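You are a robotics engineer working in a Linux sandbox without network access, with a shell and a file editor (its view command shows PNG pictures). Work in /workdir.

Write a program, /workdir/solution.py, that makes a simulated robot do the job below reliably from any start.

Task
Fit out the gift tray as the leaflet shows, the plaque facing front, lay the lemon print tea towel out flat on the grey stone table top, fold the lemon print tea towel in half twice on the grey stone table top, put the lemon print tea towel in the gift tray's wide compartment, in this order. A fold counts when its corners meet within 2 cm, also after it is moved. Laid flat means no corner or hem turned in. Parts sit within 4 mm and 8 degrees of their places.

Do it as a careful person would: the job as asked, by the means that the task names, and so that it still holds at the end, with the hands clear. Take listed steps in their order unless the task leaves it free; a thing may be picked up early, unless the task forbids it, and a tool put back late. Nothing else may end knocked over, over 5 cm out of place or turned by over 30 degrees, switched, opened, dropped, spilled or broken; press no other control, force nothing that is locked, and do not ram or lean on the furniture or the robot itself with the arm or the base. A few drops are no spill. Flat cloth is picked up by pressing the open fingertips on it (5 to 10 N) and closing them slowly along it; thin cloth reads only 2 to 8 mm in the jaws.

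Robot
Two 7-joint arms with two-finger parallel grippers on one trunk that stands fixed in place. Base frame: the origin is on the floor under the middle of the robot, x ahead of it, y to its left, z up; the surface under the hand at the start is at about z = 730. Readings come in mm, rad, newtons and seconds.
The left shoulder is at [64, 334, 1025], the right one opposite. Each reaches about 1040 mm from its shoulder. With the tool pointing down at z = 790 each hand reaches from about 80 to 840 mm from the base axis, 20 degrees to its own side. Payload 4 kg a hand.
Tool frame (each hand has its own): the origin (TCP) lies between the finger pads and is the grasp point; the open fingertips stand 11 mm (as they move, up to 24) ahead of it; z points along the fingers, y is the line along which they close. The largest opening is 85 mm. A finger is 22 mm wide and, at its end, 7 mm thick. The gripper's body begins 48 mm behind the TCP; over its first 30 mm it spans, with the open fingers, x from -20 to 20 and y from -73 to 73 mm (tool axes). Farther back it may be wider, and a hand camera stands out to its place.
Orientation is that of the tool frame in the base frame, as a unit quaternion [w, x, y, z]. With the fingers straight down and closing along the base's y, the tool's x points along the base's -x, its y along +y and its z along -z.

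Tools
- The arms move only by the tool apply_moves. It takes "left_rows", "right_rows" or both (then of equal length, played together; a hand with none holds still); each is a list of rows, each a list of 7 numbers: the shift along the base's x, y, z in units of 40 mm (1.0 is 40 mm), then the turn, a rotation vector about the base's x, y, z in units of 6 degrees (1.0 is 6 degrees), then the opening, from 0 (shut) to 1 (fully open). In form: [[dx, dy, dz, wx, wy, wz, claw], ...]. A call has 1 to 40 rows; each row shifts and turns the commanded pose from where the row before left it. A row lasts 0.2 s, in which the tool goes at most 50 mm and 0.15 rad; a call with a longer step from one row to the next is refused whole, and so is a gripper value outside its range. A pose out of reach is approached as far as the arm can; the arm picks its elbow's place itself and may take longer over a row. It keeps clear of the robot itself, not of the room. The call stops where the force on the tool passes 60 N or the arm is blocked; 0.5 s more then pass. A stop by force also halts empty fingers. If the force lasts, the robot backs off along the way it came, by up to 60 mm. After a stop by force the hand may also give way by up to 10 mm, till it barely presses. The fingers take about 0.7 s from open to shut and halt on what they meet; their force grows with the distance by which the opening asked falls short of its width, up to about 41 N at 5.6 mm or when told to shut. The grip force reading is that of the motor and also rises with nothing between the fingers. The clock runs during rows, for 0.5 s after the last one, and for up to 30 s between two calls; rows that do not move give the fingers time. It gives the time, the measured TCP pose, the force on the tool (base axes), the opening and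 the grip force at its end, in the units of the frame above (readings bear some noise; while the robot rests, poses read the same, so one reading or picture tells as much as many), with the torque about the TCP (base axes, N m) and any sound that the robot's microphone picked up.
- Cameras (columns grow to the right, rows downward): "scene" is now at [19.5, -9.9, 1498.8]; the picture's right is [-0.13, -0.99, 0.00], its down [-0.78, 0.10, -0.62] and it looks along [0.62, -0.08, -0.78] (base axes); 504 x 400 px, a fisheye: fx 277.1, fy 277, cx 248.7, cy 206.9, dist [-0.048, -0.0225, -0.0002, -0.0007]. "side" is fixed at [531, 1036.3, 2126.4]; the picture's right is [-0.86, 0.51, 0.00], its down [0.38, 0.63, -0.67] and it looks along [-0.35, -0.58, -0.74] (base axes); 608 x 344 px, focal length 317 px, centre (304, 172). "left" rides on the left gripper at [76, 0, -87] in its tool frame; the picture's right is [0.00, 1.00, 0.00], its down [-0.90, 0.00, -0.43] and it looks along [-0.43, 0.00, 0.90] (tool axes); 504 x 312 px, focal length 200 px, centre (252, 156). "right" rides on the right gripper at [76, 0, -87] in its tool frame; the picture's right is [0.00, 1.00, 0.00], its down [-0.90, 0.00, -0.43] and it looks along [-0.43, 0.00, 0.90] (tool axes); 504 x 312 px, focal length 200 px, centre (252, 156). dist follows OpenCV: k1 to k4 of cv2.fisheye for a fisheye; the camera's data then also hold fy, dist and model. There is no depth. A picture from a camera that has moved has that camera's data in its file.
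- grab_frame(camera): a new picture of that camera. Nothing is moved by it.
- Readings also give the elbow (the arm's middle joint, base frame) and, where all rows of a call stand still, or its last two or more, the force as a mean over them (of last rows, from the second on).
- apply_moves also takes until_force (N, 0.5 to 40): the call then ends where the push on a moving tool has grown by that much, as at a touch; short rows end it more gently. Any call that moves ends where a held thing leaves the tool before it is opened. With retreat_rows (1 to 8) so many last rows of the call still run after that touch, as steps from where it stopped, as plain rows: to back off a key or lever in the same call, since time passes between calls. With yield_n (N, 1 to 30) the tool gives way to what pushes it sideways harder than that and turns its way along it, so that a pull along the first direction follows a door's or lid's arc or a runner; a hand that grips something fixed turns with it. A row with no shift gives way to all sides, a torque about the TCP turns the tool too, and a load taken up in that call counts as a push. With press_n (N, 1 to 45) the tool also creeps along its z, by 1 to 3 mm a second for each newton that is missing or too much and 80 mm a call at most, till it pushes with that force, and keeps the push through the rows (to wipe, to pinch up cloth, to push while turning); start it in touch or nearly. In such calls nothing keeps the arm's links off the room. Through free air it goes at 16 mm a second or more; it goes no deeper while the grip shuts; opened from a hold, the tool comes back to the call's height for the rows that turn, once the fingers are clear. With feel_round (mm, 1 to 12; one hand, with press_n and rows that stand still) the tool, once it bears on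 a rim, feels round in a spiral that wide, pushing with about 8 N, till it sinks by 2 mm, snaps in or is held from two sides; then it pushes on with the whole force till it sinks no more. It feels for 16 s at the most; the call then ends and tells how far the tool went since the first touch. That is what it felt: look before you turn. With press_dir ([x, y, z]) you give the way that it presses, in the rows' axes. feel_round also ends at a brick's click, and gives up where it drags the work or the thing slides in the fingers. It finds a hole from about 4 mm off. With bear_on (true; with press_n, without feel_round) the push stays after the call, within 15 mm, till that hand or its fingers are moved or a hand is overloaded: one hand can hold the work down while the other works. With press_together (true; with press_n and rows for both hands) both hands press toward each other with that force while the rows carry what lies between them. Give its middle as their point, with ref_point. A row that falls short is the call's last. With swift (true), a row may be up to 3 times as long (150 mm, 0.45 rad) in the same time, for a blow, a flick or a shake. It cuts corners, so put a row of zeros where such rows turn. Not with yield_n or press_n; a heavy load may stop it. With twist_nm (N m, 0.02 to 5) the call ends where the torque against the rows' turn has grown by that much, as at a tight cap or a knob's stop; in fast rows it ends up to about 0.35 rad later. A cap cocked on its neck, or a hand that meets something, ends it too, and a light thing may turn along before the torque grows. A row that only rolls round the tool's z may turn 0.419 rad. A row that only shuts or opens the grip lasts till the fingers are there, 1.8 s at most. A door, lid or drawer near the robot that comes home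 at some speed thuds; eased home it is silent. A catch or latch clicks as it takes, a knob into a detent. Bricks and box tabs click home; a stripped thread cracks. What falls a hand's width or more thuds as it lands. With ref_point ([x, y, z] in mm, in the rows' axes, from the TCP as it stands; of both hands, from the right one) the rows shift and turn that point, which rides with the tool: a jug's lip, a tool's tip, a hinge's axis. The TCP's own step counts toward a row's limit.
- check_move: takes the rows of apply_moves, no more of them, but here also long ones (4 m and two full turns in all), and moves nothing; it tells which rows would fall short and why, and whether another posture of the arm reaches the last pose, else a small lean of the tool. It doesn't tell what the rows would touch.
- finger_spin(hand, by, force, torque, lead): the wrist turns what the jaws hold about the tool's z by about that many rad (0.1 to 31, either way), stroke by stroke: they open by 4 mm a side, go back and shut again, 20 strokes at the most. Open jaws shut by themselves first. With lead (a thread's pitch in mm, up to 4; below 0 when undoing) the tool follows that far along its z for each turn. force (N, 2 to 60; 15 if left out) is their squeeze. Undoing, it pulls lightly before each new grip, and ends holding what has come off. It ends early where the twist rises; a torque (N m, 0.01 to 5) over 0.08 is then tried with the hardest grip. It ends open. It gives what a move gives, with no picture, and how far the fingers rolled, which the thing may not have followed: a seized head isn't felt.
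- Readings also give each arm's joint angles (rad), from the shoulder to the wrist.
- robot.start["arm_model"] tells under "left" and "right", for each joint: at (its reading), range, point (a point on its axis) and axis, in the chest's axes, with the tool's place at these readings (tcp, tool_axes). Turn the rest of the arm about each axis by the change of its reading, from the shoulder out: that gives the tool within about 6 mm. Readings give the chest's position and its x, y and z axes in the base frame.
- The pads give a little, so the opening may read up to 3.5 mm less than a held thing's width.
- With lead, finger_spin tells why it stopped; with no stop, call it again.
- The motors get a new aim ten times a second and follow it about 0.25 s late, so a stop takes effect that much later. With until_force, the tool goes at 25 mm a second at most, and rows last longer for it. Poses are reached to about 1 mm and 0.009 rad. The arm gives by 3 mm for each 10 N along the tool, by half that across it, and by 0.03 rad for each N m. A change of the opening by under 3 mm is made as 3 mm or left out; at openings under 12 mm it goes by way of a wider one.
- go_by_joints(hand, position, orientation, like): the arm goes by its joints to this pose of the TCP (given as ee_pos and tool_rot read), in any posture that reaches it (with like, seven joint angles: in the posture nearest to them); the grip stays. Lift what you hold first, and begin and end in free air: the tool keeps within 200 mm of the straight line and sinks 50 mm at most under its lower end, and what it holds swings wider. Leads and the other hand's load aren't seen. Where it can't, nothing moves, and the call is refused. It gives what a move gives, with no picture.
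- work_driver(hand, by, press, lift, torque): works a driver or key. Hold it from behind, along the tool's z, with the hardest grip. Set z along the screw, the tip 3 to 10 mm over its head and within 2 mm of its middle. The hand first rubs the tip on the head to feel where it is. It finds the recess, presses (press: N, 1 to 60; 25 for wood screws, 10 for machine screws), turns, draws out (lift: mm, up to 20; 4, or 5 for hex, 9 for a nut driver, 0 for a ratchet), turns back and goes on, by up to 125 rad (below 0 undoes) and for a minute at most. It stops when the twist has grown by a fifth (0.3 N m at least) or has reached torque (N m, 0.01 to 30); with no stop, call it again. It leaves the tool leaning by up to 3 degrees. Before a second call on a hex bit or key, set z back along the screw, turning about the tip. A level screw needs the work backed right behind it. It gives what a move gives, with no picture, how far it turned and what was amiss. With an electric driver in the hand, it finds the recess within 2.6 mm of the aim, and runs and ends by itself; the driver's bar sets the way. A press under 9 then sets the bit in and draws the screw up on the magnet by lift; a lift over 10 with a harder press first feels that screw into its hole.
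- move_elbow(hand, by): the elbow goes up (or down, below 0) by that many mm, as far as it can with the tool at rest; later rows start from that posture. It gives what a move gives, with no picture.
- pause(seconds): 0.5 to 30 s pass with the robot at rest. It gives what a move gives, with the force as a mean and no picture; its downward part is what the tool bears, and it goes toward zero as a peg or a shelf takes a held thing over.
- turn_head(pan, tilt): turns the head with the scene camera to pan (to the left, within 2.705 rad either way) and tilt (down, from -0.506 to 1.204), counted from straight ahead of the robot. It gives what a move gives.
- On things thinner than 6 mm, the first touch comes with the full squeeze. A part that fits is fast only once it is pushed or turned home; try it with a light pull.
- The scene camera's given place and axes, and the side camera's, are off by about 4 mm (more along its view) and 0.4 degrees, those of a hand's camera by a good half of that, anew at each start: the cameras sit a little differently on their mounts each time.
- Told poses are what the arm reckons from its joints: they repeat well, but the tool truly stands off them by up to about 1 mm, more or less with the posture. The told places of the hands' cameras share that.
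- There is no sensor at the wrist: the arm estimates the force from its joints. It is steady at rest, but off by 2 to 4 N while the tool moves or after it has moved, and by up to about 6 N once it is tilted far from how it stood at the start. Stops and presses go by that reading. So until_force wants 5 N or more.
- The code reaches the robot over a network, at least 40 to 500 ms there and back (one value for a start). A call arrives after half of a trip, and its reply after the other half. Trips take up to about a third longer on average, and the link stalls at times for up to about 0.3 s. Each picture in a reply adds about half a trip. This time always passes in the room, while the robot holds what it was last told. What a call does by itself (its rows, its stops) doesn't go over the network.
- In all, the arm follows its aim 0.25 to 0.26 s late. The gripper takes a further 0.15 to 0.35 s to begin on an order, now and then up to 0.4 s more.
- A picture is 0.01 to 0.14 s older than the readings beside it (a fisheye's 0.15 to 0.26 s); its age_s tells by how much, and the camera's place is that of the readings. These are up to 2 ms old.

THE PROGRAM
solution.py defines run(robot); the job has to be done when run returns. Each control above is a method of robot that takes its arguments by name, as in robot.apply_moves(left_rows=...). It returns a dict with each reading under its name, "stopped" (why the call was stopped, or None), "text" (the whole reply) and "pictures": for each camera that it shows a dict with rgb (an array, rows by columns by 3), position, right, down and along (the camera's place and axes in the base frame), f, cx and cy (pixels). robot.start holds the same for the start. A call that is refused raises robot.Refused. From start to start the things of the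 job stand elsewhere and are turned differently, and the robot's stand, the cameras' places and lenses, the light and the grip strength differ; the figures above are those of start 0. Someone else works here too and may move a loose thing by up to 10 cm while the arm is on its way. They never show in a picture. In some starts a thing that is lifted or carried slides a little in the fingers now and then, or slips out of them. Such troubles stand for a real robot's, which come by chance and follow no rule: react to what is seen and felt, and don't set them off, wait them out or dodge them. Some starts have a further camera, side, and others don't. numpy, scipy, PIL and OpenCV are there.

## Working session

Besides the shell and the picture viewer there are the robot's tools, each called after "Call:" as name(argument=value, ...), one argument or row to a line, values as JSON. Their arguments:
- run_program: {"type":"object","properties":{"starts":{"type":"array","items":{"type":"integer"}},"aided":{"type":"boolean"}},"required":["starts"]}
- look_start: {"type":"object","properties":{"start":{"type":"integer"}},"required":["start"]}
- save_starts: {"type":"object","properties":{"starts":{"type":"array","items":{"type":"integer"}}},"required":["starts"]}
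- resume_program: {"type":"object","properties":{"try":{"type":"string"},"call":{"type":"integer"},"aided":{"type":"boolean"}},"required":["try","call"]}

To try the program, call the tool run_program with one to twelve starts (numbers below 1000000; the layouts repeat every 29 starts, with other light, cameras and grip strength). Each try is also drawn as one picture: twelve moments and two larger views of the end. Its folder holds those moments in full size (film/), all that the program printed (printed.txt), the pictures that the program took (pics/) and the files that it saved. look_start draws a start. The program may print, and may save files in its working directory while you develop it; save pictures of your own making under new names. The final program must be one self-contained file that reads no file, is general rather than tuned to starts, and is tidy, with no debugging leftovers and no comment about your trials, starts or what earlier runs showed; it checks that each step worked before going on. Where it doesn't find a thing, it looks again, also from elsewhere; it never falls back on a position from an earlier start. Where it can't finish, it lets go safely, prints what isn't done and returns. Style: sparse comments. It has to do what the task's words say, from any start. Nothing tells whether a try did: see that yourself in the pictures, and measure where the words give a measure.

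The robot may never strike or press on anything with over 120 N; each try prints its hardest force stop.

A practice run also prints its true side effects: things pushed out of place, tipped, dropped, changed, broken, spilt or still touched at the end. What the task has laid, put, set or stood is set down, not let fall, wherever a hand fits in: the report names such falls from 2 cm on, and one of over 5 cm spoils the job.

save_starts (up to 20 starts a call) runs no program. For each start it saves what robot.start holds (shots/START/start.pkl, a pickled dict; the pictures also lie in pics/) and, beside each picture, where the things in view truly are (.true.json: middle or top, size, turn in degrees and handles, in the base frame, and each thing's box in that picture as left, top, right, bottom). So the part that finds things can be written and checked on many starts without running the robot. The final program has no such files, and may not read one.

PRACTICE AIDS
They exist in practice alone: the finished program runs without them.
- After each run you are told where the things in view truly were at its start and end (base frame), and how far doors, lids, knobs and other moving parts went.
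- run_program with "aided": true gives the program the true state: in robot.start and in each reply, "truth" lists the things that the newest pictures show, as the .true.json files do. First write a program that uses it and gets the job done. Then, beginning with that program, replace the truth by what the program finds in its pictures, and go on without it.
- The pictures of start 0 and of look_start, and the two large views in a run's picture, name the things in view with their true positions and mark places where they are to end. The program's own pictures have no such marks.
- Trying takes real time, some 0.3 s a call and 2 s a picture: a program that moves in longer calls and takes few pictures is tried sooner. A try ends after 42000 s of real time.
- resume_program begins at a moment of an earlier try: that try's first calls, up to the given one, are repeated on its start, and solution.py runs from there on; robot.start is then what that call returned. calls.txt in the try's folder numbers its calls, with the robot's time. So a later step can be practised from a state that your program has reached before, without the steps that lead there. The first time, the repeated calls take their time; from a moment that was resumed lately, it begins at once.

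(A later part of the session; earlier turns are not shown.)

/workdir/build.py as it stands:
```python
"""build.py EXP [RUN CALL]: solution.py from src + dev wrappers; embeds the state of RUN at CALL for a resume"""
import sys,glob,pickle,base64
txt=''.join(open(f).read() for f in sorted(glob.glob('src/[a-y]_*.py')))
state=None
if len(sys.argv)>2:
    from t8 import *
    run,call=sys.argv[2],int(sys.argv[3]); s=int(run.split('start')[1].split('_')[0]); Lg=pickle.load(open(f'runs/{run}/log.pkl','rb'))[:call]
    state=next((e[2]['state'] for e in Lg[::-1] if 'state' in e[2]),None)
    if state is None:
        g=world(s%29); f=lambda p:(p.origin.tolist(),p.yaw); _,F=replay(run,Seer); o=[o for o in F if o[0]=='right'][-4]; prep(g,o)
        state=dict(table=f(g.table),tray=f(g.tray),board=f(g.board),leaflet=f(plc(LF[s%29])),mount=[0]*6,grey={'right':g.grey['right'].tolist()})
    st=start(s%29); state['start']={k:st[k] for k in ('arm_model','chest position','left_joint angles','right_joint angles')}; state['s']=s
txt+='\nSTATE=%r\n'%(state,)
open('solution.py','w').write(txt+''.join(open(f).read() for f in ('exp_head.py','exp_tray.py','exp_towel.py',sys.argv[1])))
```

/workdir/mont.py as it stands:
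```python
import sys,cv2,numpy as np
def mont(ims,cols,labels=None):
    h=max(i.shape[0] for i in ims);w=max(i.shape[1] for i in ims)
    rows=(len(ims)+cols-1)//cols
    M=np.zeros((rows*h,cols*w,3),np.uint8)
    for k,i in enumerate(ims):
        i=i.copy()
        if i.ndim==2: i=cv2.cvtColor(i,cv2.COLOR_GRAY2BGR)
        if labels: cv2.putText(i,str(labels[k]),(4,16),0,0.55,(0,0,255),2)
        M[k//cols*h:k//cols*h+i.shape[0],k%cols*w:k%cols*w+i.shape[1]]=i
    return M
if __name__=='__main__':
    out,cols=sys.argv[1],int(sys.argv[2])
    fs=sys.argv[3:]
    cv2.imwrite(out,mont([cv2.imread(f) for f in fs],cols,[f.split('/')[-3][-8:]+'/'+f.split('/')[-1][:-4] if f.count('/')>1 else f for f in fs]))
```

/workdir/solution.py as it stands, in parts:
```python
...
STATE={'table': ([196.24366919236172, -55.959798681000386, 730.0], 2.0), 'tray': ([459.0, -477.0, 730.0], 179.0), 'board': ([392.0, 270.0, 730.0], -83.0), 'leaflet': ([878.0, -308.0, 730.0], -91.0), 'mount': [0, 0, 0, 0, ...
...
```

```bash
cd /workdir && cat src/h_parts.py src/i_fitter.py
```

```text
FITS = "right"
SLIDE, SPIN, FREE = (0, 1), (0, 1, 5), (0, 1, 2, 3, 4, 5)


def ranked(scored):
    return sorted(scored, key=lambda pair: -pair[1])


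def lathe(*profile):
    """Pieces (corner points, coloured) of a turned body, from rows of (height, radius, coloured above)."""
    circles = [(np.array([at(r * direction(a), z) for a in range(0, 360, 15)]), shown) for z, r, shown in profile]
    return [(np.vstack([a, b]), shown) for (a, shown), (b, _) in zip(circles, circles[1:])]


def painted(canvas, pic, corner, place, pieces):
    """Draws convex pieces, the nearest last, on a cut-out of a picture that is three times enlarged."""
    canvas, eye = canvas.copy(), place.into(pic["position"])[2]
    uv = (project(pic, place.out([points for points, _ in pieces])) - corner) * 3 + 1
    for k in np.argsort([-abs(points[:, 2].mean() - eye) for points, _ in pieces]):
        cv2.fillConvexPoly(canvas, cv2.convexHull(np.round(16 * uv[k].clip(-3000, 3000)).astype(np.int32)), pieces[k][1], shift=4)
    return canvas


def plaque_print():
    """Spots on the plaque's face and their colours: a lemon, leaves and a word within a dark border."""
    y, z = grid_of(np.arange(-29, 29.5), np.arange(-16, 29.5)).T
    colours = np.tile([1.0, 0.95, 0.85], (len(y), 1))
    green, yellow = (0.2, 0.45, 0.15), (1.0, 0.85, 0.15)
    for a, b, wide, high, colour in ((-11.5, 7.5, 4, 7, green), (-9.5, 24, 6, 4, green), (9.5, 17, 5, 6, green),
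                                     (3.3, 9.5, 7.5, 11.5, yellow), (0, -10, 19, 3, (0.7, 0.68, 0.68))):
        colours[np.hypot((y - a) / wide, (z - b) / high) < 1] = colour
    colours[np.maximum(abs(y), z) == 28] = (0.2, 0.2, 0.4)
    colours = ndimage.gaussian_filter(colours.reshape(59, -1, 3), (0.8, 1.3, 0)).reshape(-1, 3)
    return np.c_[0 * y + 2, y, z], colours - colours.mean(0)


class Part:
    """A thing that goes into the tray. Its frame is at its middle, with z up and a plate's face toward x."""

    enough = 0.77
    patches = [(False, (0, 0, 24)), (False, (0, 0, 10)), (True, (0, 0, 0)), (True, (0, 0, -11))]

    def __init__(self, name, colour, half, pieces, grip, seat, seat_yaw=0, lying=90, sunk=(8, INSERT_TOP)):
        self.name, self.colour, self.half, self.pieces = name, colour, np.array(half, float), pieces
        self.grip, self.seat, self.seat_yaw, self.lying = grip * UP, at(seat, sunk[0] + half[2]), seat_yaw, lying
        self.round, self.depth = half[0] == half[1], sunk[1] - sunk[0]
        self.corners = grid_of(*[(-1, 1)] * 3) * self.half

    def resting(self, ground, yaw, lying=False):
        return Place(ground + min(self.half[0], 19.3) * UP, yaw, self.lying) if lying else Place(ground + self.half[2] * UP, yaw)

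    def solid(self, place):
        if self.round and place.tilt < 10:
            return post(place.origin, self.half[0], self.half[2])
        return box(place, -self.half, self.half)

    def across(self, side):
        return 2 * self.half[0 if side % 180 else 1]

    def likeness(self, pic):
        if self.colour not in pic:
            pic[self.colour] = likeness(pic["colour"], self.colour) * pic["free"]
        return pic[self.colour]

    def judge(self, pic, near, tray):
        """A score, up to 1, for how well the part at a place close to this one explains the picture."""
        uv = project(pic, near.out(self.corners + 10 * np.sign(self.corners)))
        size = pic["free"].shape[::-1]
        low, high = np.clip(uv.min(0), 0, size).astype(int), np.clip(uv.max(0), 0, size).astype(int)
        if (high - low).min() < 4:
            return lambda place: 0.0
        seen, free = (image[low[1]:high[1], low[0]:high[0]] for image in (self.likeness(pic), pic["free"]))
        blank = np.zeros(3 * np.array(seen.shape), np.float32)
        if self.round:
            blank = painted(blank, pic, low, tray.inner(at(self.seat, INSERT_TOP)), RING) * seen.repeat(3, 0).repeat(3, 1)
        seen = cv2.GaussianBlur(seen - blank[1::3, 1::3], (0, 0), 0.9)

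        def score(place):
            drawn = cv2.resize(painted(blank, pic, low, place, self.pieces) - blank, seen.shape[::-1], interpolation=cv2.INTER_AREA)
            drawn = cv2.GaussianBlur(drawn * free, (0, 0), 0.9)
            return (drawn * seen).sum() / np.sqrt(((drawn ** 2).sum() + 1) * ((seen ** 2).sum() + 1))
        return score


class Plaque(Part):
    enough = 0.64
    patches = [(lying, (2, 3.3, 9.5)) for lying in (False, True)]
    spots, colours = plaque_print()

    def judge(self, pic, near, tray):
        def score(place):
            eye = unit(place.into(pic["position"]))
            uv = project(pic, place.out(self.spots)).astype(np.float32)[None]
            free = cv2.remap(pic["free"], uv, None, cv2.INTER_NEAREST)[0] > 0
            if eye[0] < 0.2 or free.mean() < 0.6:
                return 0.0
            seen = cv2.remap(pic["colour"], uv, None, cv2.INTER_LINEAR)[0, free]
            return float(unit((seen - seen.mean(0)).ravel()) @ unit(self.colours[free].ravel()))
        return score


RING = lathe((0, RING_RADIUS + 2, 1), (0, 14, 0), (0.1, 14, 0))
CUP = lathe((-26, 13, 1), (-14, 15, 1), (3, 18.5, 0), (19, 19.6, 1), (26, 20.3, 1)) + lathe((26, 17.3, 0), (26, 17.3, 0))
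LEMON = lathe((-25, 15, 1), (-13, 16, 1), (-5, 18.7, 1), (3, 19.5, 1), (11, 17.7, 1), (18, 13, 1), (24, 5, 1))
SLAT = [(grid_of((-3, 3), (-133, 133), (-23, 23)), 1)]
DIVIDER = Part("divider", "brown", (3, 133, 23), SLAT, 11, GROOVES, sunk=(TRAY_FLOOR, TRAY_TOP))
PLAQUE = Plaque("plaque", "yellow", (2, 30, 30), [], 22, SLOT, -90, lying=-90)
CANDLE = Part("candle", "orange", (19.5, 19.5, 25), LEMON, 6, RINGS["orange"])
CUPS = [Part(colour + " cup", colour, (20.3, 20.3, 26), CUP, 14, RINGS[colour], lying=79) for colour in ("green", "yellow", "blue")]
PARTS = [DIVIDER, PLAQUE, CANDLE] + CUPS


class Finder(Surveyor):
    """Finds the parts, standing or lying."""

    def __init__(self, robot):
        super().__init__(robot)
        self.places = {}

    def note(self, part, place):
        self.places[part], self.solids[part.name] = place, [part.solid(place)]

    def seat(self, part):
        return self.tray.inner(part.seat, part.seat_yaw)

    def rest(self, part, p, yaw=0.0, lying=False):
        """Where a part over p would rest."""
        seat = self.seat(part).origin
        if norm(at(p, seat[2]) - seat) < 9 and not lying:
            return Place(at(p, seat[2]), yaw)
        board, tray = (place.into(at(p, 0))[:2] for place in (self.board, self.tray))
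        if all(abs(tray) < (142, 130)):
            top = INSERT_TOP if tray[0] > 58 else TRAY_FLOOR
        else:
            top = BOARD_TOP * all(abs(board) < BOARD_HALF + 7 * (not lying))
        return part.resting(at(p, self.floor() + top), yaw, lying)

    def fitted(self, pics, part, place, freedom=None):
        """The place near this one that explains the pictures best, and its score."""
        judges = [part.judge(pic, place, self.tray) for pic in pics]
        freedom = freedom or (SLIDE if part.round and place.tilt < 10 else SPIN)
        axes = (np.eye(6) * np.repeat([1, 57 / part.half.max()], 3))[list(freedom)]
        misfit = lambda x: -np.mean([judge(place.moved(x @ axes)) for judge in judges])
        start = min(grid_of(*[range(-6, 7, 3)] * 2) @ np.eye(2, len(axes)), key=misfit)
        simplex = start + 2.5 * np.eye(len(axes) + 1, len(axes))
        best = minimize(misfit, start, method="Nelder-Mead", options=dict(initial_simplex=simplex, xatol=0.08, fatol=1, maxfev=60 * len(axes)))
        return place.moved(best.x @ axes), -best.fun

    def guesses(self, pic, part):
        """Places at which the part would give the patches of its colour."""
        on_table = box(self.table, (0, -TABLE_HALF, 0), (640, TABLE_HALF + 20, 99))(on_level(pic, pixels(pic), self.floor() + 25)) < 0
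        mask = (part.likeness(pic) > 0.4) & on_table
        if part not in CUPS:
            mask = opened(mask, 1 + (part is CANDLE))
        for blob in blobs(near(mask, 2), 60):
            outline = cv2.convexHull(pixels(pic)[blob & mask].astype(np.float32))[:, 0]
            spot = on_level(pic, outline.mean(0), self.floor() + 25)
            for lying, patch in part.patches:
                spots = on_level(pic, outline, self.rest(part, spot, 0, lying).out(patch)[2])
                middle, sides, yaw = cv2.minAreaRect(spots[:, :2].astype(np.float32))
                yaws = [yaw + 90 * (sides[0] > sides[1])] if part is DIVIDER else range(0, 360, 360 if part.round and not lying else 20)
                if max(sides) > 0.45 * part.half.max():
                    places = [self.rest(part, middle, yaw, lying) for yaw in yaws]
                    yield [place.moved(np.r_[at(-place.R @ patch, 0), 0, 0, 0]) for place in places]

    def sightings(self, pic, part):
        """Places at which the part may rest, with their scores, the likeliest first. The towel's lemons resemble a lying yellow cup."""
        found = []
        for places in self.guesses(pic, part):
            judge = part.judge(pic, places[0], self.tray)
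            found.append(ranked((place, judge(place)) for place in places)[0])
        found = [self.fitted([pic], part, place) for place, _ in ranked(found)[:10]]
        return ranked((place, score - 0.15 * (part is CUPS[1] and place.tilt > 45)) for place, score in found)

    def take_stock(self, pic, parts):
        for part in parts:
            for place, score in self.sightings(pic, part)[:1] if part.round else ():
                if score > part.enough:
                    self.note(part, place)

    def peer(self, part, place, eye):
        """From two slanting close looks, the place of a part that may lean or lie on something, and its score."""
        facing = part is PLAQUE and place.tilt < 45
        middle = place.yaw + 180 if facing else self.arm[FITS].azimuth(place.origin)
        swings = np.array([70, 50, 90, 30, 110, 10, -20]) / (1 + facing)
        pics = [self.look(FITS, place.origin, 210, middle + side * swings, 52 if facing else 30) for side in (-1, 1)]
        turned = [place.R]
        if part is not PLAQUE:
            turned += [Place(UP, place.yaw + yaw, tilt).R for tilt in range(0, 181, 20) for yaw in range(0, 360, 30 if part.round else 360)]
        found, ray = [], (eye - place.origin) / (eye - place.origin)[2]
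        for rise in range(-16, 49, 8):
            places = [Place(place.origin + rise * ray, 0, R=R) for R in turned]
            judges = [part.judge(pic, places[0], self.tray) for pic in pics]
            found += ranked((each, sum(judge(each) for judge in judges)) for each in places)[:2]
        place, score = ranked(self.fitted(pics, part, each, FREE) for each, _ in ranked(found)[:5])[0]
        yaws = [place.yaw, place.yaw + 180, heading(place.R[:, 2]), heading(-place.R[:, 2])]
        rests = [self.rest(part, place.origin, yaw, place.tilt > 45) for yaw in yaws]
        return ranked([(place, score - 0.03)] + [self.fitted(pics, part, each) for each in rests])[0]

    def suspects(self, part, last):
        """Where the part may be, each with the place it was seen from: near its last place first, then all over the table."""
        if part is PLAQUE:
            yield self.places[part], self.places[part].origin + UP
        u, v, _ = np.clip(self.table.into(last), [170, -380, 0], [380, 420, 0])
        for spot in ((v, u), (330, 200), (60, 200), (-200, 200), (-400, 200), (480, 250), (150, 420), (-150, 420)):
            with suppress(Trouble):
                pic = self.overview(*spot, 80 * ramp(spot[0], -400, 0))
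                yield from [(place, pic["position"]) for place, score in self.sightings(pic, part)[:3] if score > 0.68 * part.enough]

    def locate(self, part, last):
        tried = []
        for place, eye in self.suspects(part, last):
            if all(norm(place.origin - spot) > 20 for spot in tried):
                tried.append(place.origin)
                with suppress(Trouble):
                    place, score = self.peer(part, place, eye)
                    if score > part.enough:
                        return self.note(part, place)
        raise Lost(f"the {part.name} is not to be seen")

    def confirmed(self, pic, part, place, within=9.0):
        """The place of a part as a close picture shows it; None if it isn't about there."""
        found, score = self.fitted([pic], part, place)
        return found if score > 0.77 * part.enough and norm(found.origin - place.origin) < within else None

    def centred(self, pic, place):
        """The standing divider, shifted along its length till it lies between the ends of its top edge."""
        ends = np.array([[0, 1, 0], [0, -1, 0]])
        offsets, clear = falls(pic, -pic["colour"][..., 1], place.out((ends + UP) * DIVIDER.half), ends @ place.R.T, 9)
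        return place.inner(offsets @ ends / 2) if clear.all() else place


PITCHES = np.arange(-80, 81, 10)
AHEAD, PLAY = 10.0, 9.0
CARRY_HEIGHT = 150.0


class Holds:
    """What each way for a hand to hold a part in one place costs, by pitch and by the side of the camera."""

    def __init__(self, mover, part, place, h=FITS):
        self.part, self.place, self.hand = part, place, h
        self.sides = np.arange(0, 360, 15 if part.round else 90)
        self.costs = np.full((len(PITCHES), len(self.sides)), np.inf)
        low = [name for name in mover.solids if name not in ("room", "leaflet")]
        for i, j in np.ndindex(self.costs.shape):
            p, R = self.pose(i, j)
            opening = part.across(self.sides[j]) + PLAY
            if opening < JAW and R[2, 2] < -0.55 and mover.arm[h].strain(p, R) < 1:
                points, radii = mover.arm[h].balls(p, R, opening)
                if (points[:, 2] - radii).min() > mover.floor() + 1:
                    self.costs[i, j] = mover.cost(h, p, R, opening, (part.name,), (0, 80), 5) + (PITCHES[i] / 70) ** 2
            if np.isfinite(self.costs[i, j]):
                self.costs[i, j] += 3 * max(0, 1 - mover.clearance(h, p, R, opening, low) / 18) ** 2 + 8 * R[2, 1] ** 2

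    def pose(self, i, j, place=None, held=AHEAD * UP):
        place = place or self.place
        R = place.R @ tool(self.sides[j], PITCHES[i])
        return place.out(self.part.grip) - R @ held, R


class Carry:
    """The best way to take a part from one place to another: a pitch, and a side at either end."""

    def __init__(self, source, target, extra=0.0):
        self.source, self.target, self.part, self.hand = source, target, source.part, source.hand
        costs = source.costs[:, :, None] + target.costs[:, None, :]
        if not self.part.round:
            period = 180 if self.part is DIVIDER else 360
            costs += np.where((source.sides[:, None] - target.sides) % period, np.inf, 4 * (source.sides % 180 == 0))
        self.cost = costs.min() + extra
        self.pitch, self.first, self.last = np.unravel_index(costs.argmin(), costs.shape)
        self.across = self.part.across(source.sides[self.first])
        self.held = AHEAD * UP

    def start(self, place=None):
        return self.source.pose(self.pitch, self.first, place)

    def end(self, place=None):
        return self.target.pose(self.pitch, self.last, place, self.held)


class Fitter(Finder):
    """Brings the parts to their seats."""

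    def settle(self, h, p, R):
        """Takes out what the arm falls short of a pose."""
        self.go(h, p, R)
        for _ in range(2):
            if not self.there(h, p, R, 0.7, 0.3):
                self.go(h, self.aim[h][0] + 0.9 * (p - self.pos(h)), R @ self.rot(h).T @ self.aim[h][1])

    def bench(self, part, h):
        """A free spot, in the tray or on the board, at which a part is set down to be taken anew."""
        others = [each.name for each in PARTS if each is not part]
        if h == FITS:
            spots = [self.tray.out([-44, y, TRAY_FLOOR]) for y in (0, -55, 55)]
        else:
            spots = [self.board.out([56, y, BOARD_TOP]) for y in (0, -45, 45)]
        return max(spots, key=lambda spot: min(self.room(spot + 20 * UP, others), 60))

    def detours(self, source, seat):
        """Carries to the bench. A part that lies with its foot toward the arm may first have to be laid the other way round."""
        part, h = source.part, source.hand
        spot = self.bench(part, h)
        for yaw in [0] if part.round else self.tray.yaw + np.array([-37, 37]) if part is DIVIDER else range(0, 360, 20):
            place = part.resting(spot, yaw)
            if part is not PLAQUE or place.R[:, 0] @ direction(self.arm[FITS].azimuth(spot)) < 0.4:
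                yield Carry(source, Holds(self, part, place, h), Carry(Holds(self, part, place), seat).cost + 2 + 2 * (h != FITS))
        if part.round and source.place.tilt > 30 and norm(source.place.origin - spot) > 45:
            yield Carry(source, Holds(self, part, part.resting(spot, self.arm[FITS].azimuth(spot) + 180, True), h), seat.costs.min() + 7)

    def plan(self, part):
        place, seat = self.places[part], Holds(self, part, self.seat(part))
        source = Holds(self, part, place)
        carries = [Carry(source, seat, 0 if place.tilt < 3 else np.inf)]
        if carries[0].cost > 2:
            carries += self.detours(source, seat)
            if part is not DIVIDER and self.table.into(place.origin)[1] > 100:
                carries += self.detours(Holds(self, part, place, other(FITS)), seat)
        best = min(carries, key=lambda carry: carry.cost)
        if best.cost == np.inf:
            raise Trouble(f"the {part.name} cannot be reached")
        return best, best.target is seat

    def sighted(self, carry, opening):
        """Looks at the part from close by, just before it is taken."""
        h, part, place = carry.hand, carry.part, carry.source.place
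        p, R = carry.start()
        if part is PLAQUE:
            pic = self.look(h, place.origin, 190, place.yaw + 180 + np.array([0, 20, -20, 40, -40]), 52)
        else:
            self.travel(h, p + R @ ([40, 0, -125] if part is DIVIDER else [0, 0, -40]), R, self.floor() + CARRY_HEIGHT, opening)
            pic = self.frame(h)
        place = self.confirmed(pic, part, place, 20 if part is DIVIDER else 9)
        if place is None:
            raise Trouble(f"the {part.name} is not where it was")
        return self.centred(pic, place) if part is DIVIDER else place

    def pick(self, carry):
        h, part, across = carry.hand, carry.part, carry.across
        opening = across + max([PLAY] + [w for w in (14, 22) if self.clearance(h, *carry.start(), across + w, (part.name,)) > 3])
        place = self.sighted(carry, opening if part.round else JAW)
        p, R = carry.start(place)
        if not part.round:
            self.travel(h, p - 50 * R[:, 2], R, self.floor() + CARRY_HEIGHT, opening)
        self.settle(h, p - 32 * R[:, 2], R)
        if self.touch(h, self.aim[h][0] + 32 * R[:, 2], 12):
            raise Trouble(f"the fingers meet something at the {part.name}")
        self.grip(h, max(across - 9, 0))
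        if not max(across - 8, 0.8) < self.width(h) < across + 4:
            raise Trouble(f"the {part.name} is not in the fingers")
        p, R = self.pose(h)
        self.load[h] = (place.out(part.corners) - p) @ R
        carry.held = (place.out(part.grip) - p) @ R * [1, 0, 1]
        del self.solids[part.name]
        self.go(h, self.aim[h][0] + 24 * UP, step=12)

    def hover(self, h, p, R):
        width = self.width(h)
        self.travel(h, p, R, self.floor() + CARRY_HEIGHT)
        if self.width(h) < width - 2.5:
            raise Slipped("the part is no longer in the fingers")

    def release(self, h):
        self.aim[h] = self.aim[h] if self.there(h, *self.aim[h], 3) else self.pose(h)
        self.load.pop(h, None)
        self.grip(h, min(self.width(h) + PLAY + 1, JAW))
        p, R = self.aim[h]
        self.move({h: [(p - 34 * R[:, 2], R), (p - 34 * R[:, 2] + 30 * UP, R)]}, step=18)

    def set_down(self, carry, place):
        p, R = carry.end(place)
        self.hover(carry.hand, p + 18 * UP, R)
        self.touch(carry.hand, p - 4 * UP, 6)
        self.release(carry.hand)
        self.note(carry.part, place)

    def insert(self, carry):
        """Lowers the part into its seat, a plate with a slight stir that lets both its ends in; tells whether it went down."""
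        part = carry.part
        p, R = carry.end()
        self.hover(FITS, p + (part.depth + 45) * UP, R)
        if not self.follow_tray(self.frame(FITS)):
            self.find_tray()
            p, R = carry.end(self.seat(part))
            self.hover(FITS, p + (part.depth + 45) * UP, R)
        p, R = carry.end(self.seat(part))
        self.settle(FITS, p + (part.depth + 7) * UP, R)
        (top, R), claw = self.aim[FITS], self.claw[FITS]
        stir = [] if part.round else [top + 1.6 * direction(50 * k) - (6 + k / 2) * UP for k in range(15)] + [top - 14 * UP]
        self.move({FITS: [(q, R) for q in stir + [top - (part.depth + 11) * UP]]}, until_force=7)
        if self.pos(FITS)[2] > p[2] + 3:
            feel = {"feel_round": 3} if self.pos(FITS)[2] > p[2] + 7 else {}
            self.play({FITS: [(*self.aim[FITS], claw)] * 5}, press_n=14, press_dir=[0, 0, -1], **feel)
        return self.pos(FITS)[2] < p[2] + 4.5

    def is_seated(self, part):
        yaws = self.tray.yaw + np.array([0, 20, -20, 180, 160, 200, 40, -40, 140, 220, 90, -90])
        pic = self.look(FITS, self.tray.out([80, -25 * (part is PLAQUE), INSERT_TOP]), 250, yaws, 36)
        if not self.follow_tray(pic):
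            pic = self.find_tray()
        return self.confirmed(pic, part, self.seat(part), 12 if part is DIVIDER else 5) is not None

    def advance(self, part):
        """Takes a part to its seat, or to where it can be taken better; tells whether it is seated."""
        carry, final = self.plan(part)
        if carry.hand != FITS:
            self.park(FITS)
        self.pick(carry)
        if not final:
            self.set_down(carry, carry.target.place)
        elif self.insert(carry) or part is not DIVIDER:
            self.release(FITS)
            self.note(part, self.seat(part))
            if not self.is_seated(part):
                raise Trouble(f"the {part.name} does not sit right")
            return True
        else:
            self.set_down(carry, part.resting(self.bench(part, FITS), self.tray.yaw + 37))
        return False

    def clear_hands(self):
        for h in HANDS:
            if h in self.load or self.pos(h)[2] < self.floor() + 90:
                self.release(h)
        if self.arm["left"].azimuth(self.pos("left")) < 50:
            self.park("left", 55)

    def fit(self, part):
        last = None if part in self.places else self.board.origin
        for attempt in range(10):
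            try:
                if last is not None:
                    self.locate(part, last)
                    if norm(self.places[part].origin - self.seat(part).origin) < 6 and self.is_seated(part):
                        return
                if self.advance(part):
                    return
                last = None
            except Lost:
                raise
            except Trouble:
                held = [self.pos(h) for h in self.load]
                last = held[0] if held else self.places.get(part, self.board).origin
            self.clear_hands()
        raise Trouble(f"the {part.name} is not in its place")

    def fit_out(self):
        pic = self.survey()
        self.note(DIVIDER, self.board.inner([60, 0, BOARD_TOP + 23]))
        self.note(PLAQUE, self.board.inner([-27.6, 121.5, BOARD_TOP + 30], -90))
        for k, part in enumerate(PARTS):
            self.take_stock(self.find_board() if k else pic, PARTS[k:])
            self.fit(part)
```

```bash
cd /workdir && cat exp_tray.py x1.py x2.py lg.py cm.py sv.py lt.py; nproc; ls runs | tail -40
```

```text
def tdiff(g,part,pl):
    o=thing(g,NAMES[part.name])
    if pl is None or o is None: return None
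    d=pl.into(o['centre']) if not part.round else np.array(o['centre'])-pl.origin
    return '%s%s'%(L(d),' tilt%d/%.0f'%(o['tilt'],pl.tilt) if o['tilt']>2 or pl.tilt>2 else '')
def tag(*t): LOG[-1][2]['tag']=tuple((x.origin,x.R) if isinstance(x,Place) else x for x in t)
class TrayDev:
    def take_stock(s,pic,parts):
        LOG[-1][2]['mount']=s.mount; super().take_stock(pic,parts); bad=[p.name for p in parts if p not in s.places or thing(s,NAMES[p.name]) and norm(s.places[p].origin-thing(s,NAMES[p.name])['centre'])>5]
        if bad: P('stock',bad)
    def plan(s,part):
        c,f=super().plan(part); P(part.name,c.hand[0],'cost %.1f'%c.cost,PITCHES[c.pitch],'w%.0f'%c.across,'seat' if f else 'bench%.0f'%c.target.place.tilt,'c%d'%len(LOG)); return c,f
    def confirmed(s,pic,part,place,*a):
        tag('near',part.name,place); r=super().confirmed(pic,part,place,*a)
        if r is None: f,sc=s.fitted([pic],part,place); P('    unconfirmed %.2f'%sc,L(f.origin-place.origin),'true',tdiff(s,part,place))
        return r
    def sighted(s,c,o):
        r=super().sighted(c,o); P('    see',tdiff(s,c.part,r)); return r
    def insert(s,c):
        n=len(LOG); r=super().insert(c); P('    down',r,L(s.pos('right')[2]-c.end()[0][2]),[k for e in LOG[n:] for k in('press_n','feel_round') if k in e[1]]); return r
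    def is_seated(s,part):
        r=super().is_seated(part); tag('after',part.name); o=thing(s,NAMES[part.name])
        P('    seated',r,*((L(plc(thing(s,'wooden gift')).into(o['centre'])-part.seat),o['tilt']) if o else ())); return r
    def peer(s,part,place,eye):
        r=super().peer(part,place,eye); tag('peer',part.name,place,eye); P('    peer %.2f'%r[1],tdiff(s,part,r[0])); return r
    def advance(s,part):
        try: return super().advance(part)
        except Trouble as e: P('    TROUBLE',str(e)[4:],'c%d'%len(LOG),L(s.table.into(s.pos('right')),0),s.width('right')); raise
def gaps(g):
    c=cor(g); return sorted(round(norm(c[i]-c[j])) for i in range(4) for j in range(i))
class X(Dev):
    snap=False
    def carry(s,ways,*a,**k):
        if not s.snap: return super().carry(ways,*a,**k)
        w=next(iter(ways.values())); n=max(i for i in range(1,len(w)) if norm(w[i][0]-w[i-1][0])<.01)
        s.gaze(np.mean([x[n][0] for x in ways.values()],0)-100*UP)
        super().carry({h:x[:n-2] for h,x in ways.items()},*a,**k); s.frame('scene'); say(s,'HANG')
        r=super().carry({h:x[n:] for h,x in ways.items()},*a,**k); s.frame('scene'); say(s,'LAID'); return r
    def gaze(s,p):
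        d=p-[20,0,1499]; s.call('turn_head',pan=float(np.arctan2(d[1],d[0])),tilt=float(np.arctan2(-d[2],norm(d[:2]))))
    def plans(s,cloth):
        if s.now['time']>350: raise TimeoutError
        return super().plans(cloth)
@guarded
def run(robot):
    g=setup(robot,X)
    g.unslide=g.key%2; g.opening=(46,52)[g.key//2%2]
    g.park('left'); g.park('right'); g.gaze(g.table.out([300,0,0])); g.frame('scene'); truth_solids(g)
    try:
        g.look('right',g.tray.origin+30*UP,360); g.look('right',g.tray.out([98,0,30]),190)
        g.look('right',at(thing(g,'cup board')['centre'],750),340)
    except Trouble as e: P(e)
    g.choose_bed(); P('key',g.key,'unslide',g.unslide,g.opening,'bed',g.table.into(g.bed.origin)[:2].round().tolist(),round(g.bed.yaw-g.table.yaw),g.run_out)
    try: cloth=g.spread(9); P('FLAT')
    except TimeoutError:
        cloth=g.last; P('NOT FLAT')
        if cloth.area<.85*LONG*SHORT: return
        f,z=cloth.box(); cloth.corners=[Nook(0,f.out([a*z[0]/2,b*z[1]/2,0]),UP,UP,True) for a in (1,-1) for b in (1,-1)]
    g.snap=True
    for k in range(2):
        if g.first_fold(cloth): break
    cloth=g.survey(); P('FOLD1',cloth.box()[1].round(),gaps(g))
    op,f=((60,9),(76,9),(60,18))[g.key%3]
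    for k in range(2):
        lay=g.second_fold(cloth,op,f)
        if lay: break
    cloth=g.survey(lay.out([-90,0,0]),300); P('FOLD2',op,f,cloth.box()[1].round(),gaps(g))
    op,f=((56,9),(56,18))[g.key//3%2]
    for k in range(2):
        if g.put_in_tray(cloth,lay,op,f): break
    g.look('right',g.tray.origin,330); say(g,'END'); P('TRAY',op,f,gaps(g))
class X(TrayDev,Fitter): pass
@guarded
def run(robot):
    g=X(robot); g.fit_out()
    P('DONE t',g.now['time'],'real %.0f'%(time.time()-T0))
import sys,glob,re
for d in sorted(glob.glob('runs/'+sys.argv[1]+'*'),key=lambda d:int(d.split('start')[1])):
    if len(sys.argv)>2 and d.split('start')[1] not in sys.argv[2:]: continue
    t=open(d+'/out.txt').read()
    t=re.sub(r' t=\d+ r=\d+ \[\[.*?\]\] ([\d.]+) \S+ \S+',r' open=\1',t)
    t=re.sub(r'\n   ',' | ',t).replace('pinch ','').replace('right','R').replace('left','L').replace('lean 0 ','').replace(', ',',')
    t=re.sub(r' z 73[012] c=\d+| c=\d+(?= \|)','',t)
    print('==',d[5:]); print(t[:4500])
import sys,glob,cv2,numpy as np
from mont import mont
run,scale,cols=sys.argv[1],float(sys.argv[2]),int(sys.argv[3]); ims=[];lab=[]
for s in sys.argv[4:]:
    s,_,sel=s.partition(':')
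    fs=sorted(glob.glob(f'runs/{run}_start{s}/cloth_*.png'))
    if sel: fs=[f for f in fs if int(f[-6:-4]) in eval('['+sel+']')]
    for k in range(len(fs) if sel else -(-len(fs)//cols)*cols):
        im=cv2.imread(fs[k])[40:,90:-90] if k<len(fs) else np.zeros((400,407,3),np.uint8)
        ims.append(cv2.resize(im,None,fx=scale,fy=scale,interpolation=cv2.INTER_AREA)); lab.append(f'{s}/{fs[k][-6:-4]}' if k<len(fs) else '')
cv2.imwrite('v/b.png',mont(ims,cols,lab))
import sys
from lib import *
ims=[];lab=[]
for a in sys.argv[3:]:
    d,_,sel=a.partition(':')
    fs=sorted(glob.glob(f'runs/{sys.argv[1]}_start{d}/pics/*_scene.png'))[2:]
    if sel: fs=[fs[i] for i in eval('['+sel+']') if i<len(fs)]
    for f in fs:
        im=cv2.imread(f); h,w=im.shape[:2]; ims.append(cv2.resize(im[h//2-105:h//2+105,w//2-120:w//2+120],None,fx=2,fy=2,interpolation=cv2.INTER_CUBIC)); lab.append(d+'/'+f[-13:-10])
cv2.imwrite('v/a.png',mont(ims,int(sys.argv[2]),lab))
import sys,glob,re
for d in sorted(glob.glob('runs/'+sys.argv[1]+'*'),key=lambda d:int(d.split('start')[1])):
    if len(sys.argv)>2 and d.split('start')[1] not in sys.argv[2:]: continue
    t=open(d+'/out.txt').read().split('TOWEL')[0]
    t=re.sub(r"\n  ! \d+ \['stopped in row \d+ \(\w+ hand\): it sank.*",'',t); t=re.sub(r"\['stopped in row \d+ \(\w+ hand\): (.{1,40}).*",r'\1',t)
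    t=re.sub(r'\n +',' | ',t).replace(', ',',').replace(' []','').replace('seated True','OK').replace('down True','dn')
    out=[]
    for l in t.split('\n'):
        v=[abs(float(x)) for m in re.findall(r'\[([-\d.,]+)\]',l) for x in m.split(',')]
        if 'OK' in l and max(v,default=0)<2.6 and not re.search('feel|!|TROUBLE|False',l): l=l.split(' r cost')[0]+' ok'
        out.append(l[:420])
    print('==',d[5:],'\n'.join(out[:16]).replace('ok\n','ok; '))
2
011_start4
011_start6
011_start8
012_start0
012_start1
012_start10
012_start11
012_start12
012_start17
012_start19
012_start22
012_start27
012_start3
012_start4
012_start7
013_start14
014_start1
014_start10
014_start11
014_start12
014_start18
014_start2
014_start21
014_start24
014_start27
014_start28
014_start7
014_start9
015_start29
015_start30
015_start31
015_start36
015_start38
015_start39
015_start41
015_start44
015_start47
015_start48
015_start50
015_start57
```

```bash
cd /workdir && python3 build.py x3.py 012_start10 133 && python3 -c "
import solution; print(solution.STATE['table'],solution.STATE['s'])" && python3 -m pyflakes solution.py 2>/dev/null | head; sed -n 128,138p runs/012_start10/calls.txt | cut -c1-150
```

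```text
([196.24366919236172, -55.959798681000386, 730.0], 2.0) 10
128 420.4 s apply_moves
129 424.3 s apply_moves
130 428.1 s apply_moves
131 428.5 s grab_frame
132 431.0 s apply_moves
133 431.5 s grab_frame
134 435.1 s apply_moves
135 437.7 s apply_moves
136 447.0 s apply_moves
137 451.5 s apply_moves
138 453.9 s apply_moves
```

Call:
resume_program(
  try="012_start10",
  call=133,
  aided=true,
)

```text
start 10: the program ran to its end; ended at 538 s after 48 calls; force stops 0; side effects: none; picture: runs/016_start10/film.png
truly, at the start (base frame, mm): wooden gift tray middle [459.0, -477.0, 748.0], turned 179.0 degrees; tray divider middle [400.0, 211.0, 761.0], turned -83.0 degrees; blue gift cup middle [390.0, 269.0, 764.0], turned -74.0 degrees; yellow gift cup middle [362.0, 402.0, 749.0], turned 7.0 degrees; green gift cup middle [303.0, 304.0, 764.0], turned -88.0 degrees; citrus candle middle [429.0, 359.0, 764.0], turned 63.0 degrees; gift plaque middle [510.0, 314.0, 768.0], turned -83.0 degrees; lemon print tea towel middle [386.0, 33.0, 749.0], its own corners [[471.0, 43.0, 731.0], [355.0, 152.0, 731.0], [351.0, -97.0, 731.0], [495.0, 32.0, 732.0]], 29% lying open; grey stone table top top [596.0, -42.0, 730.0], turned 92.0 degrees; gift tray's wide compartment top [505.0, -478.0, 736.0], turned 179.0 degrees; cup board middle [392.0, 270.0, 740.0], turned -83.0 degrees; gift tray leaflet middle [878.0, -308.0, 863.0], turned -91.0 degrees
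truly, at the end (base frame, mm): wooden gift tray middle [459.0, -477.0, 748.0], turned 179.0 degrees; tray divider middle [400.0, 211.0, 761.0], turned -83.0 degrees; blue gift cup middle [390.0, 269.0, 764.0], turned -74.0 degrees; yellow gift cup middle [362.0, 402.0, 749.0], turned 7.0 degrees; green gift cup middle [303.0, 304.0, 764.0], turned -88.0 degrees; citrus candle middle [429.0, 359.0, 764.0], turned 63.0 degrees; gift plaque middle [510.0, 314.0, 768.0], turned -83.0 degrees; lemon print tea towel middle [416.0, -83.0, 735.0], its own corners [[394.0, -309.0, 731.0], [570.0, 79.0, 742.0], [564.0, 18.0, 731.0], [410.0, -269.0, 733.0]], 48% lying open; grey stone table top top [596.0, -42.0, 730.0], turned 92.0 degrees; gift tray's wide compartment top [505.0, -478.0, 736.0], turned 179.0 degrees; cup board middle [392.0, 270.0, 740.0], turned -83.0 degrees
```

```bash
cd /workdir && cat runs/016_start10/out.txt && ls runs/016_start10 runs/016_start10/pics && python3 -c "
import glob,cv2
from mont import mont
fs=sorted(glob.glob('runs/016_start10/trial_*.png'))
cv2.imwrite('v/a.png',mont([cv2.imread(f) for f in fs],3,[f[-8:] for f in fs]))"
```

```text
S1r a=0.51 n=2 c=6 t=442 r=1627 [[175, -253, 1], [382, 145, 2], [391, 135, 2], [179, -252, 2]] 0.51 85.0 85.3
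   pinch right 3.2 lean 3 z 734 c=12
trial across 40 3 9 6 -> 3.2 2.9
   pinch right 8.3 lean 0 z 734 c=22
trial along 60 0 25 0 -> 8.3 2.9
   pinch right 6.8 lean 0 z 735 c=33
trial across 40 0 9 6 -> 6.8 2.5
S2r a=0.48 n=2 c=47 t=537 r=1946 [[189, -260, 1], [378, 122, 12], [370, 61, 1], [206, -220, 3]] 0.48 85.0 85.0
real 1946
runs/016_start10:
calls.txt
cloth_01.png
cloth_02.png
film
film.png
log.pkl
out.txt
pics
printed.txt
solution.py
trial_15.png
trial_25.png
trial_36.png

runs/016_start10/pics:
171_right.json
171_right.png
175_right.json
175_right.png
178_right.json
178_right.png
182_left.json
182_left.png
187_left.json
187_left.png
188_right.json
188_right.png
198_left.json
198_left.png
199_right.json
199_right.png
210_left.json
210_left.png
211_right.json
211_right.png
220_right.json
220_right.png
223_right.json
223_right.png
```

View /workdir/v/a.png

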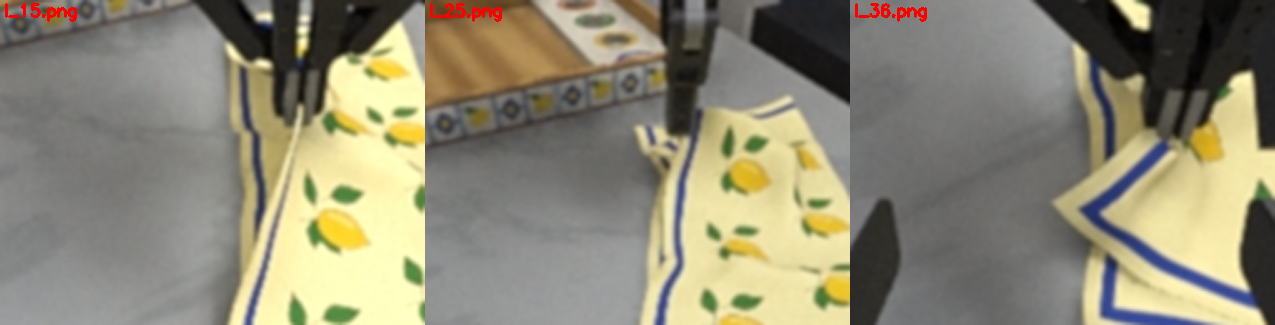

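```bash
cd /workdir && python3 -c "
import pickle,numpy as np
L=pickle.load(open('runs/016_start10/log.pkl','rb'))
for i,(n,a,r,t) in enumerate(L[8:38],9):
    if n!='grab_frame': print(i,n,[k for k in a],len(a.get('right_rows',[])),r['time'],r['right_ee_pos'],r['right_gripper_width'],r['right_grasp_force'],r['right_contact_force'],(r['stopped'] or '')[:30])
print(L[21][2]['text'][:600])
print([o for o in L[-1][2]['truth'] if 'towel' in o['name']])
"; grep -h -A30 "LAID" runs/012_start*/out.txt | grep -v "^S\|HANG\|LAID" | cut -c1-110 | head -70
```

```text
10 apply_moves ['right_rows'] 14 454.2 [478.1, -105.0, 781.2] 40.3 0.1 [1.4, -0.3, -0.7] 
11 apply_moves ['right_rows', 'until_force'] 1 456.6 [478.5, -104.3, 754.6] 40.3 0.2 [-0.4, -0.8, 1.6] stopped in row 1 (right hand):
12 apply_moves ['right_rows', 'press_n', 'press_dir'] 8 464.1 [461.4, -94.3, 757.2] 3.2 8.9 [1.5, -0.1, 10.1] 
13 apply_moves ['right_rows'] 5 466.1 [448.1, -90.0, 803.6] 2.9 7.7 [1.7, 1.5, -2.1] 
16 apply_moves ['right_rows'] 5 469.1 [460.7, -95.1, 757.4] 2.9 8.7 [0.1, 0.9, 2.3] 
17 apply_moves ['right_rows'] 2 471.1 [460.5, -96.0, 756.1] 40.3 0.1 [0.7, 0.2, 1.8] 
18 apply_moves ['right_rows'] 4 472.8 [460.3, -96.0, 846.1] 40.3 0.0 [0.9, -0.1, -0.3] 
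19 apply_moves ['right_rows'] 17 477.2 [425.5, -209.1, 776.0] 60.5 0.0 [0.9, 0.0, -0.6] 
20 move_elbow ['hand', 'by'] 0 478.6 [425.7, -208.8, 776.4] 60.5 0.0 [0.8, 0.1, -0.5] 
21 apply_moves ['right_rows', 'until_force'] 1 480.9 [426.3, -207.9, 752.3] 60.8 1.0 [-0.2, -1.2, 0.9] stopped in row 1 (right hand):
22 apply_moves ['right_rows', 'press_n', 'press_dir'] 8 485.2 [429.8, -205.5, 757.2] 8.3 17.1 [1.3, -0.2, 26.2] 
23 apply_moves ['right_rows'] 5 487.2 [413.7, -201.1, 796.2] 2.9 5.6 [1.4, 0.2, -1.5] 
26 apply_moves ['right_rows'] 5 490.3 [425.8, -206.2, 757.7] 2.9 6.0 [-4.4, 0.0, 20.1] 
27 apply_moves ['right_rows'] 2 493.8 [426.4, -206.3, 758.4] 60.8 0.0 [1.0, 0.2, -1.7] 
28 apply_moves ['right_rows'] 4 495.5 [425.5, -207.6, 839.7] 60.8 0.0 [1.6, -0.5, -0.7] 
29 apply_moves ['right_rows'] 16 499.8 [523.4, -2.2, 769.2] 39.6 0.1 [0.3, 1.3, -1.0] 
30 apply_moves ['right_rows'] 1 500.8 [519.4, -26.3, 789.7] 39.6 0.0 [0.7, 0.3, 0.2] 
31 apply_moves ['right_rows'] 5 503.0 [527.0, -0.2, 781.3] 39.6 0.0 [2.0, -0.9, -0.2] 
32 apply_moves ['right_rows', 'until_force'] 1 505.5 [527.8, 0.9, 755.8] 40.0 0.2 [1.2, -0.5, 1.5] stopped in row 1 (right hand):
33 apply_moves ['right_rows', 'press_n', 'press_dir'] 8 512.7 [512.2, 8.5, 757.5] 6.8 4.1 [1.9, -1.5, 9.8] 
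34 apply_moves ['right_rows'] 5 514.7 [496.2, 14.0, 800.9] 2.5 20.5 [0.8, 0.1, -0.2] 
37 apply_moves ['right_rows'] 5 517.9 [509.5, 14.2, 764.8] 2.5 20.8 [-5.3, 0.4, 16.1] 
38 apply_moves ['right_rows'] 2 519.8 [509.4, 13.7, 765.2] 40.3 0.0 [-4.8, 1.4, 16.0] 
time: 485.2
left_ee_pos: [581.7, 79.4, 856.1]
left_tool_rot: [-0.435, -0.453, 0.729, -0.272]
left_contact_force: [2.3, 2.2, 0.0]
left_mean force: [2.26, 2.05, 0.05]
left_moment: [-0.12, 0.4, -0.03]
left_gripper_width: 85.0
left_grasp_force: 0.0
left_joint angles: [-0.07, 1.185, -0.187, 1.023, -0.773, 1.527, 2.265]
left_elbow: [448.2, 362.9, 1184.0]
right_ee_pos: [429.8, -205.5, 757.2]
right_tool_rot: [-0.001, 0.974, -0.227, 0.005]
right_contact_force: [1.3, -0.2, 26.2]
right_mean force: [0.32, -0.7, 26.56]
right_moment: [-0.04, 0.35, 0.13]
right_gripper_width: 8.3
right_grasp_force: 17.1
right
[{'name': 'lemon print tea towel', 'centre': [416.0, -83.0, 735.0], 'corners': [[260.0, -257.0, 750.0], [394.0, -309.0, 731.0], [570.0, 79.0, 742.0], [456.0, 145.0, 731.0]], 'top_z': 760.0, 'own_corners': [[394.0, -309.0, 731.0], [570.0, 79.0, 742.0], [564.0, 18.0, 731.0], [410.0, -269.0, 733.0]], 'lies_open': 0.48}]
FOLD1 [164. 464.] [4, 13, 442, 445, 446, 449]
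   pinch right 3.2 lean 16 z 736 c=136
   pinch left 3.2 lean 16 z 735 c=139
   carried [3.2, 3.2] span 132 
   carried [3.6, 3.2] span 132 
FOLD2 60 9 [272. 197.] [15, 25, 105, 113, 122, 129]
   pinch right 7.6 lean 0 z 735 c=154
   carried [5.8]  
   carried [8.3]  
END c=165 t=535 r=2582 [[299, -318, 8], [269, -316, 19], [360, -364, 13], [362, -371, 7]] 0.24 85.3 85.0
TRAY 56 9 [9, 32, 77, 83, 103, 109]
```

```bash
cd /workdir && python3 -c "
import glob,cv2
from mont import mont
fs=['runs/016_start10/pics/'+f+'.png' for f in ('182_left','198_left','199_right','211_right')]
cv2.imwrite('v/a.png',mont([cv2.resize(cv2.imread(f),None,fx=1.4,fy=1.4,interpolation=cv2.INTER_CUBIC) for f in fs],2,[f[-14:] for f in fs]))"; ls sim
```

```text
MUJOCO_LOG.TXT
a1.py
a2.py
a3.py
a4.py
a5.py
b1.py
b2.py
b3.py
b4.py
b5.py
b6.py
e1.py
e2.py
e3.py
e4.py
h.py
own.py
sp.py
vi.py
x.py
```

View /workdir/v/a.png

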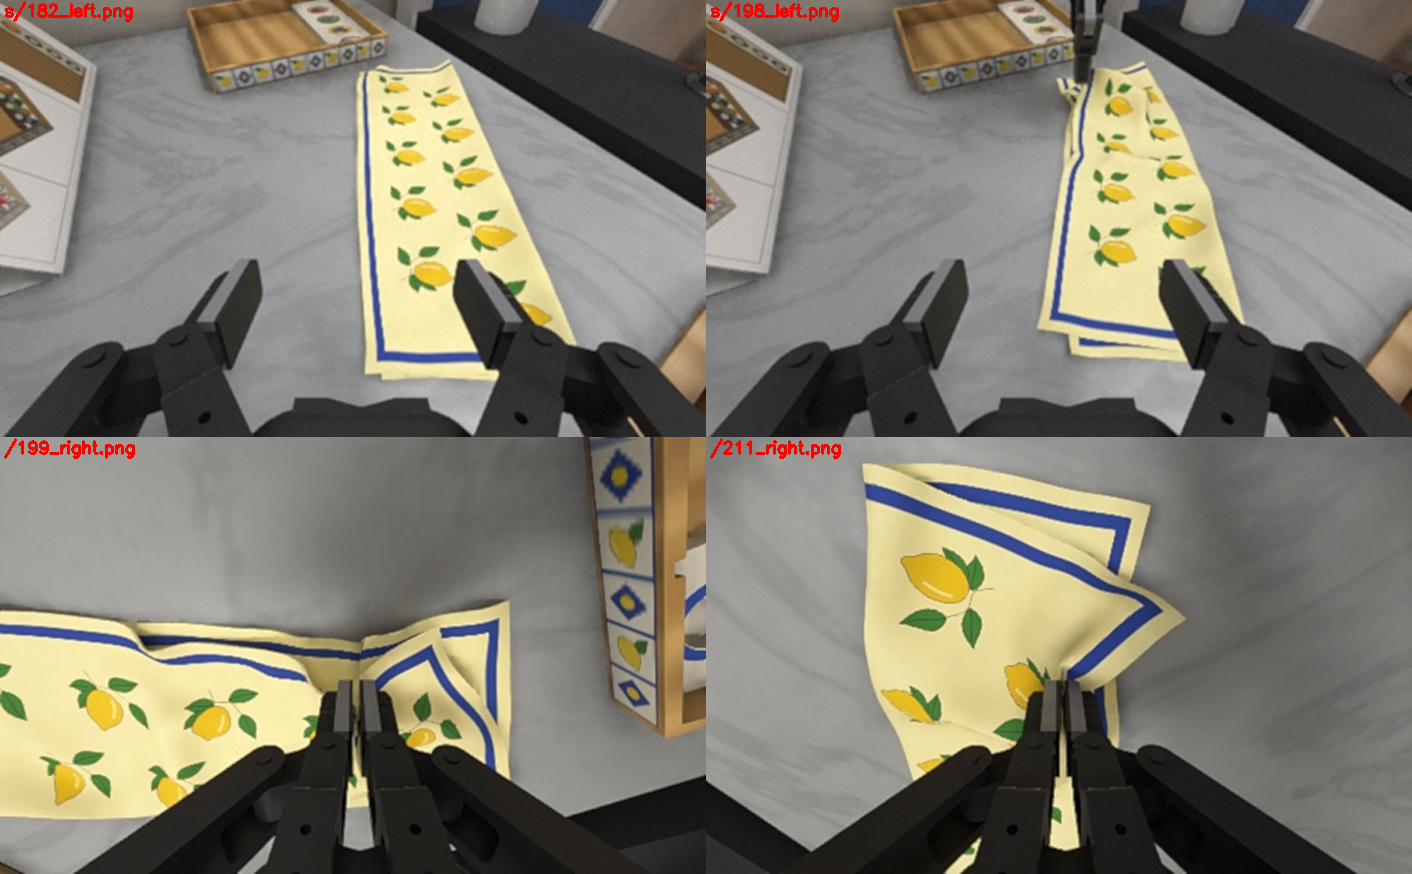

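```bash
cd /workdir && python3 -c "
import glob,cv2
from mont import mont
a=cv2.imread('runs/016_start10/pics/198_left.png')[10:130,220:360]
b=cv2.imread('runs/016_start10/pics/187_left.png')[30:150,210:350]
cv2.imwrite('v/a.png',mont([cv2.resize(x,None,fx=4.5,fy=4.5,interpolation=cv2.INTER_CUBIC) for x in (a,b)],2,['25N','across']))"; head -c 1500 sim/h.py; python3 -c "import mujoco; print(mujoco.__version__)"
```

```text
import own,glob,os,sys,time,pickle
from own import Bot,np,cv2,lib
from mont import mont
D='/tmp/own%d'%os.getpid(); os.makedirs(D,exist_ok=True); os.chdir(D)
exec(''.join(open(f).read() for f in sorted(glob.glob('/workdir/src/[a-y]_*.py')))+open('/workdir/exp_head.py').read().replace("if name=='grab_frame': pickle.dump","if 0: pickle.dump"))
LEAF=pickle.load(open('/workdir/leaflets.pkl','rb'))
def make(s=4,cls=None,heap=False,**k):
    b=Bot(s,**k)
    if heap: b.heap()
    g=setup(b,cls or Dev); g.choose_bed(); return b,g
def strip(b,at,frm,n=10,f=600,size=(220,280),t0=0,t1=1e9):
    F=[x for x in b.film if t0<=x[0]<=t1]; return [cv2.putText(b.render(b.eye(at,frm,f,size),F[i][1],F[i][2],True)[...,::-1].copy(),'%.1f'%F[i][0],(2,12),0,.4,(0,0,255)) for i in np.linspace(0,len(F)-1,n).round().astype(int)]
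def save(ims,cols,name='a',labs=None): cv2.imwrite('/workdir/v/%s.png'%name,mont(ims,cols,labs or ['']*len(ims)))
def pool(f,jobs):
    import multiprocessing as mp
    with mp.get_context('fork').Pool(2) as p: return p.map(f,jobs,1)
def phys(seed):
    r=np.random.default_rng(seed+1000); nx,ny=((19,13),(17,13),(15,11),(17,13))[seed%4]
    return dict(nx=nx,ny=ny,young=float(np.exp(r.uniform(np.log(2e5),np.log(3e6)))),mu_t=r.uniform(.35,.8),mu_c=r.uniform(.35,.9),visc=r.uniform(1.2,4),seed=seed)
def tuck(b,p,n,under=True):
    """folds what lies beyond the line through p (table frame) with outward normal n"""
    X=b.table.into(b.X()); n=unit(np.array([*n,0.])); d=(X-[*p,0])@n;3.10.0
```

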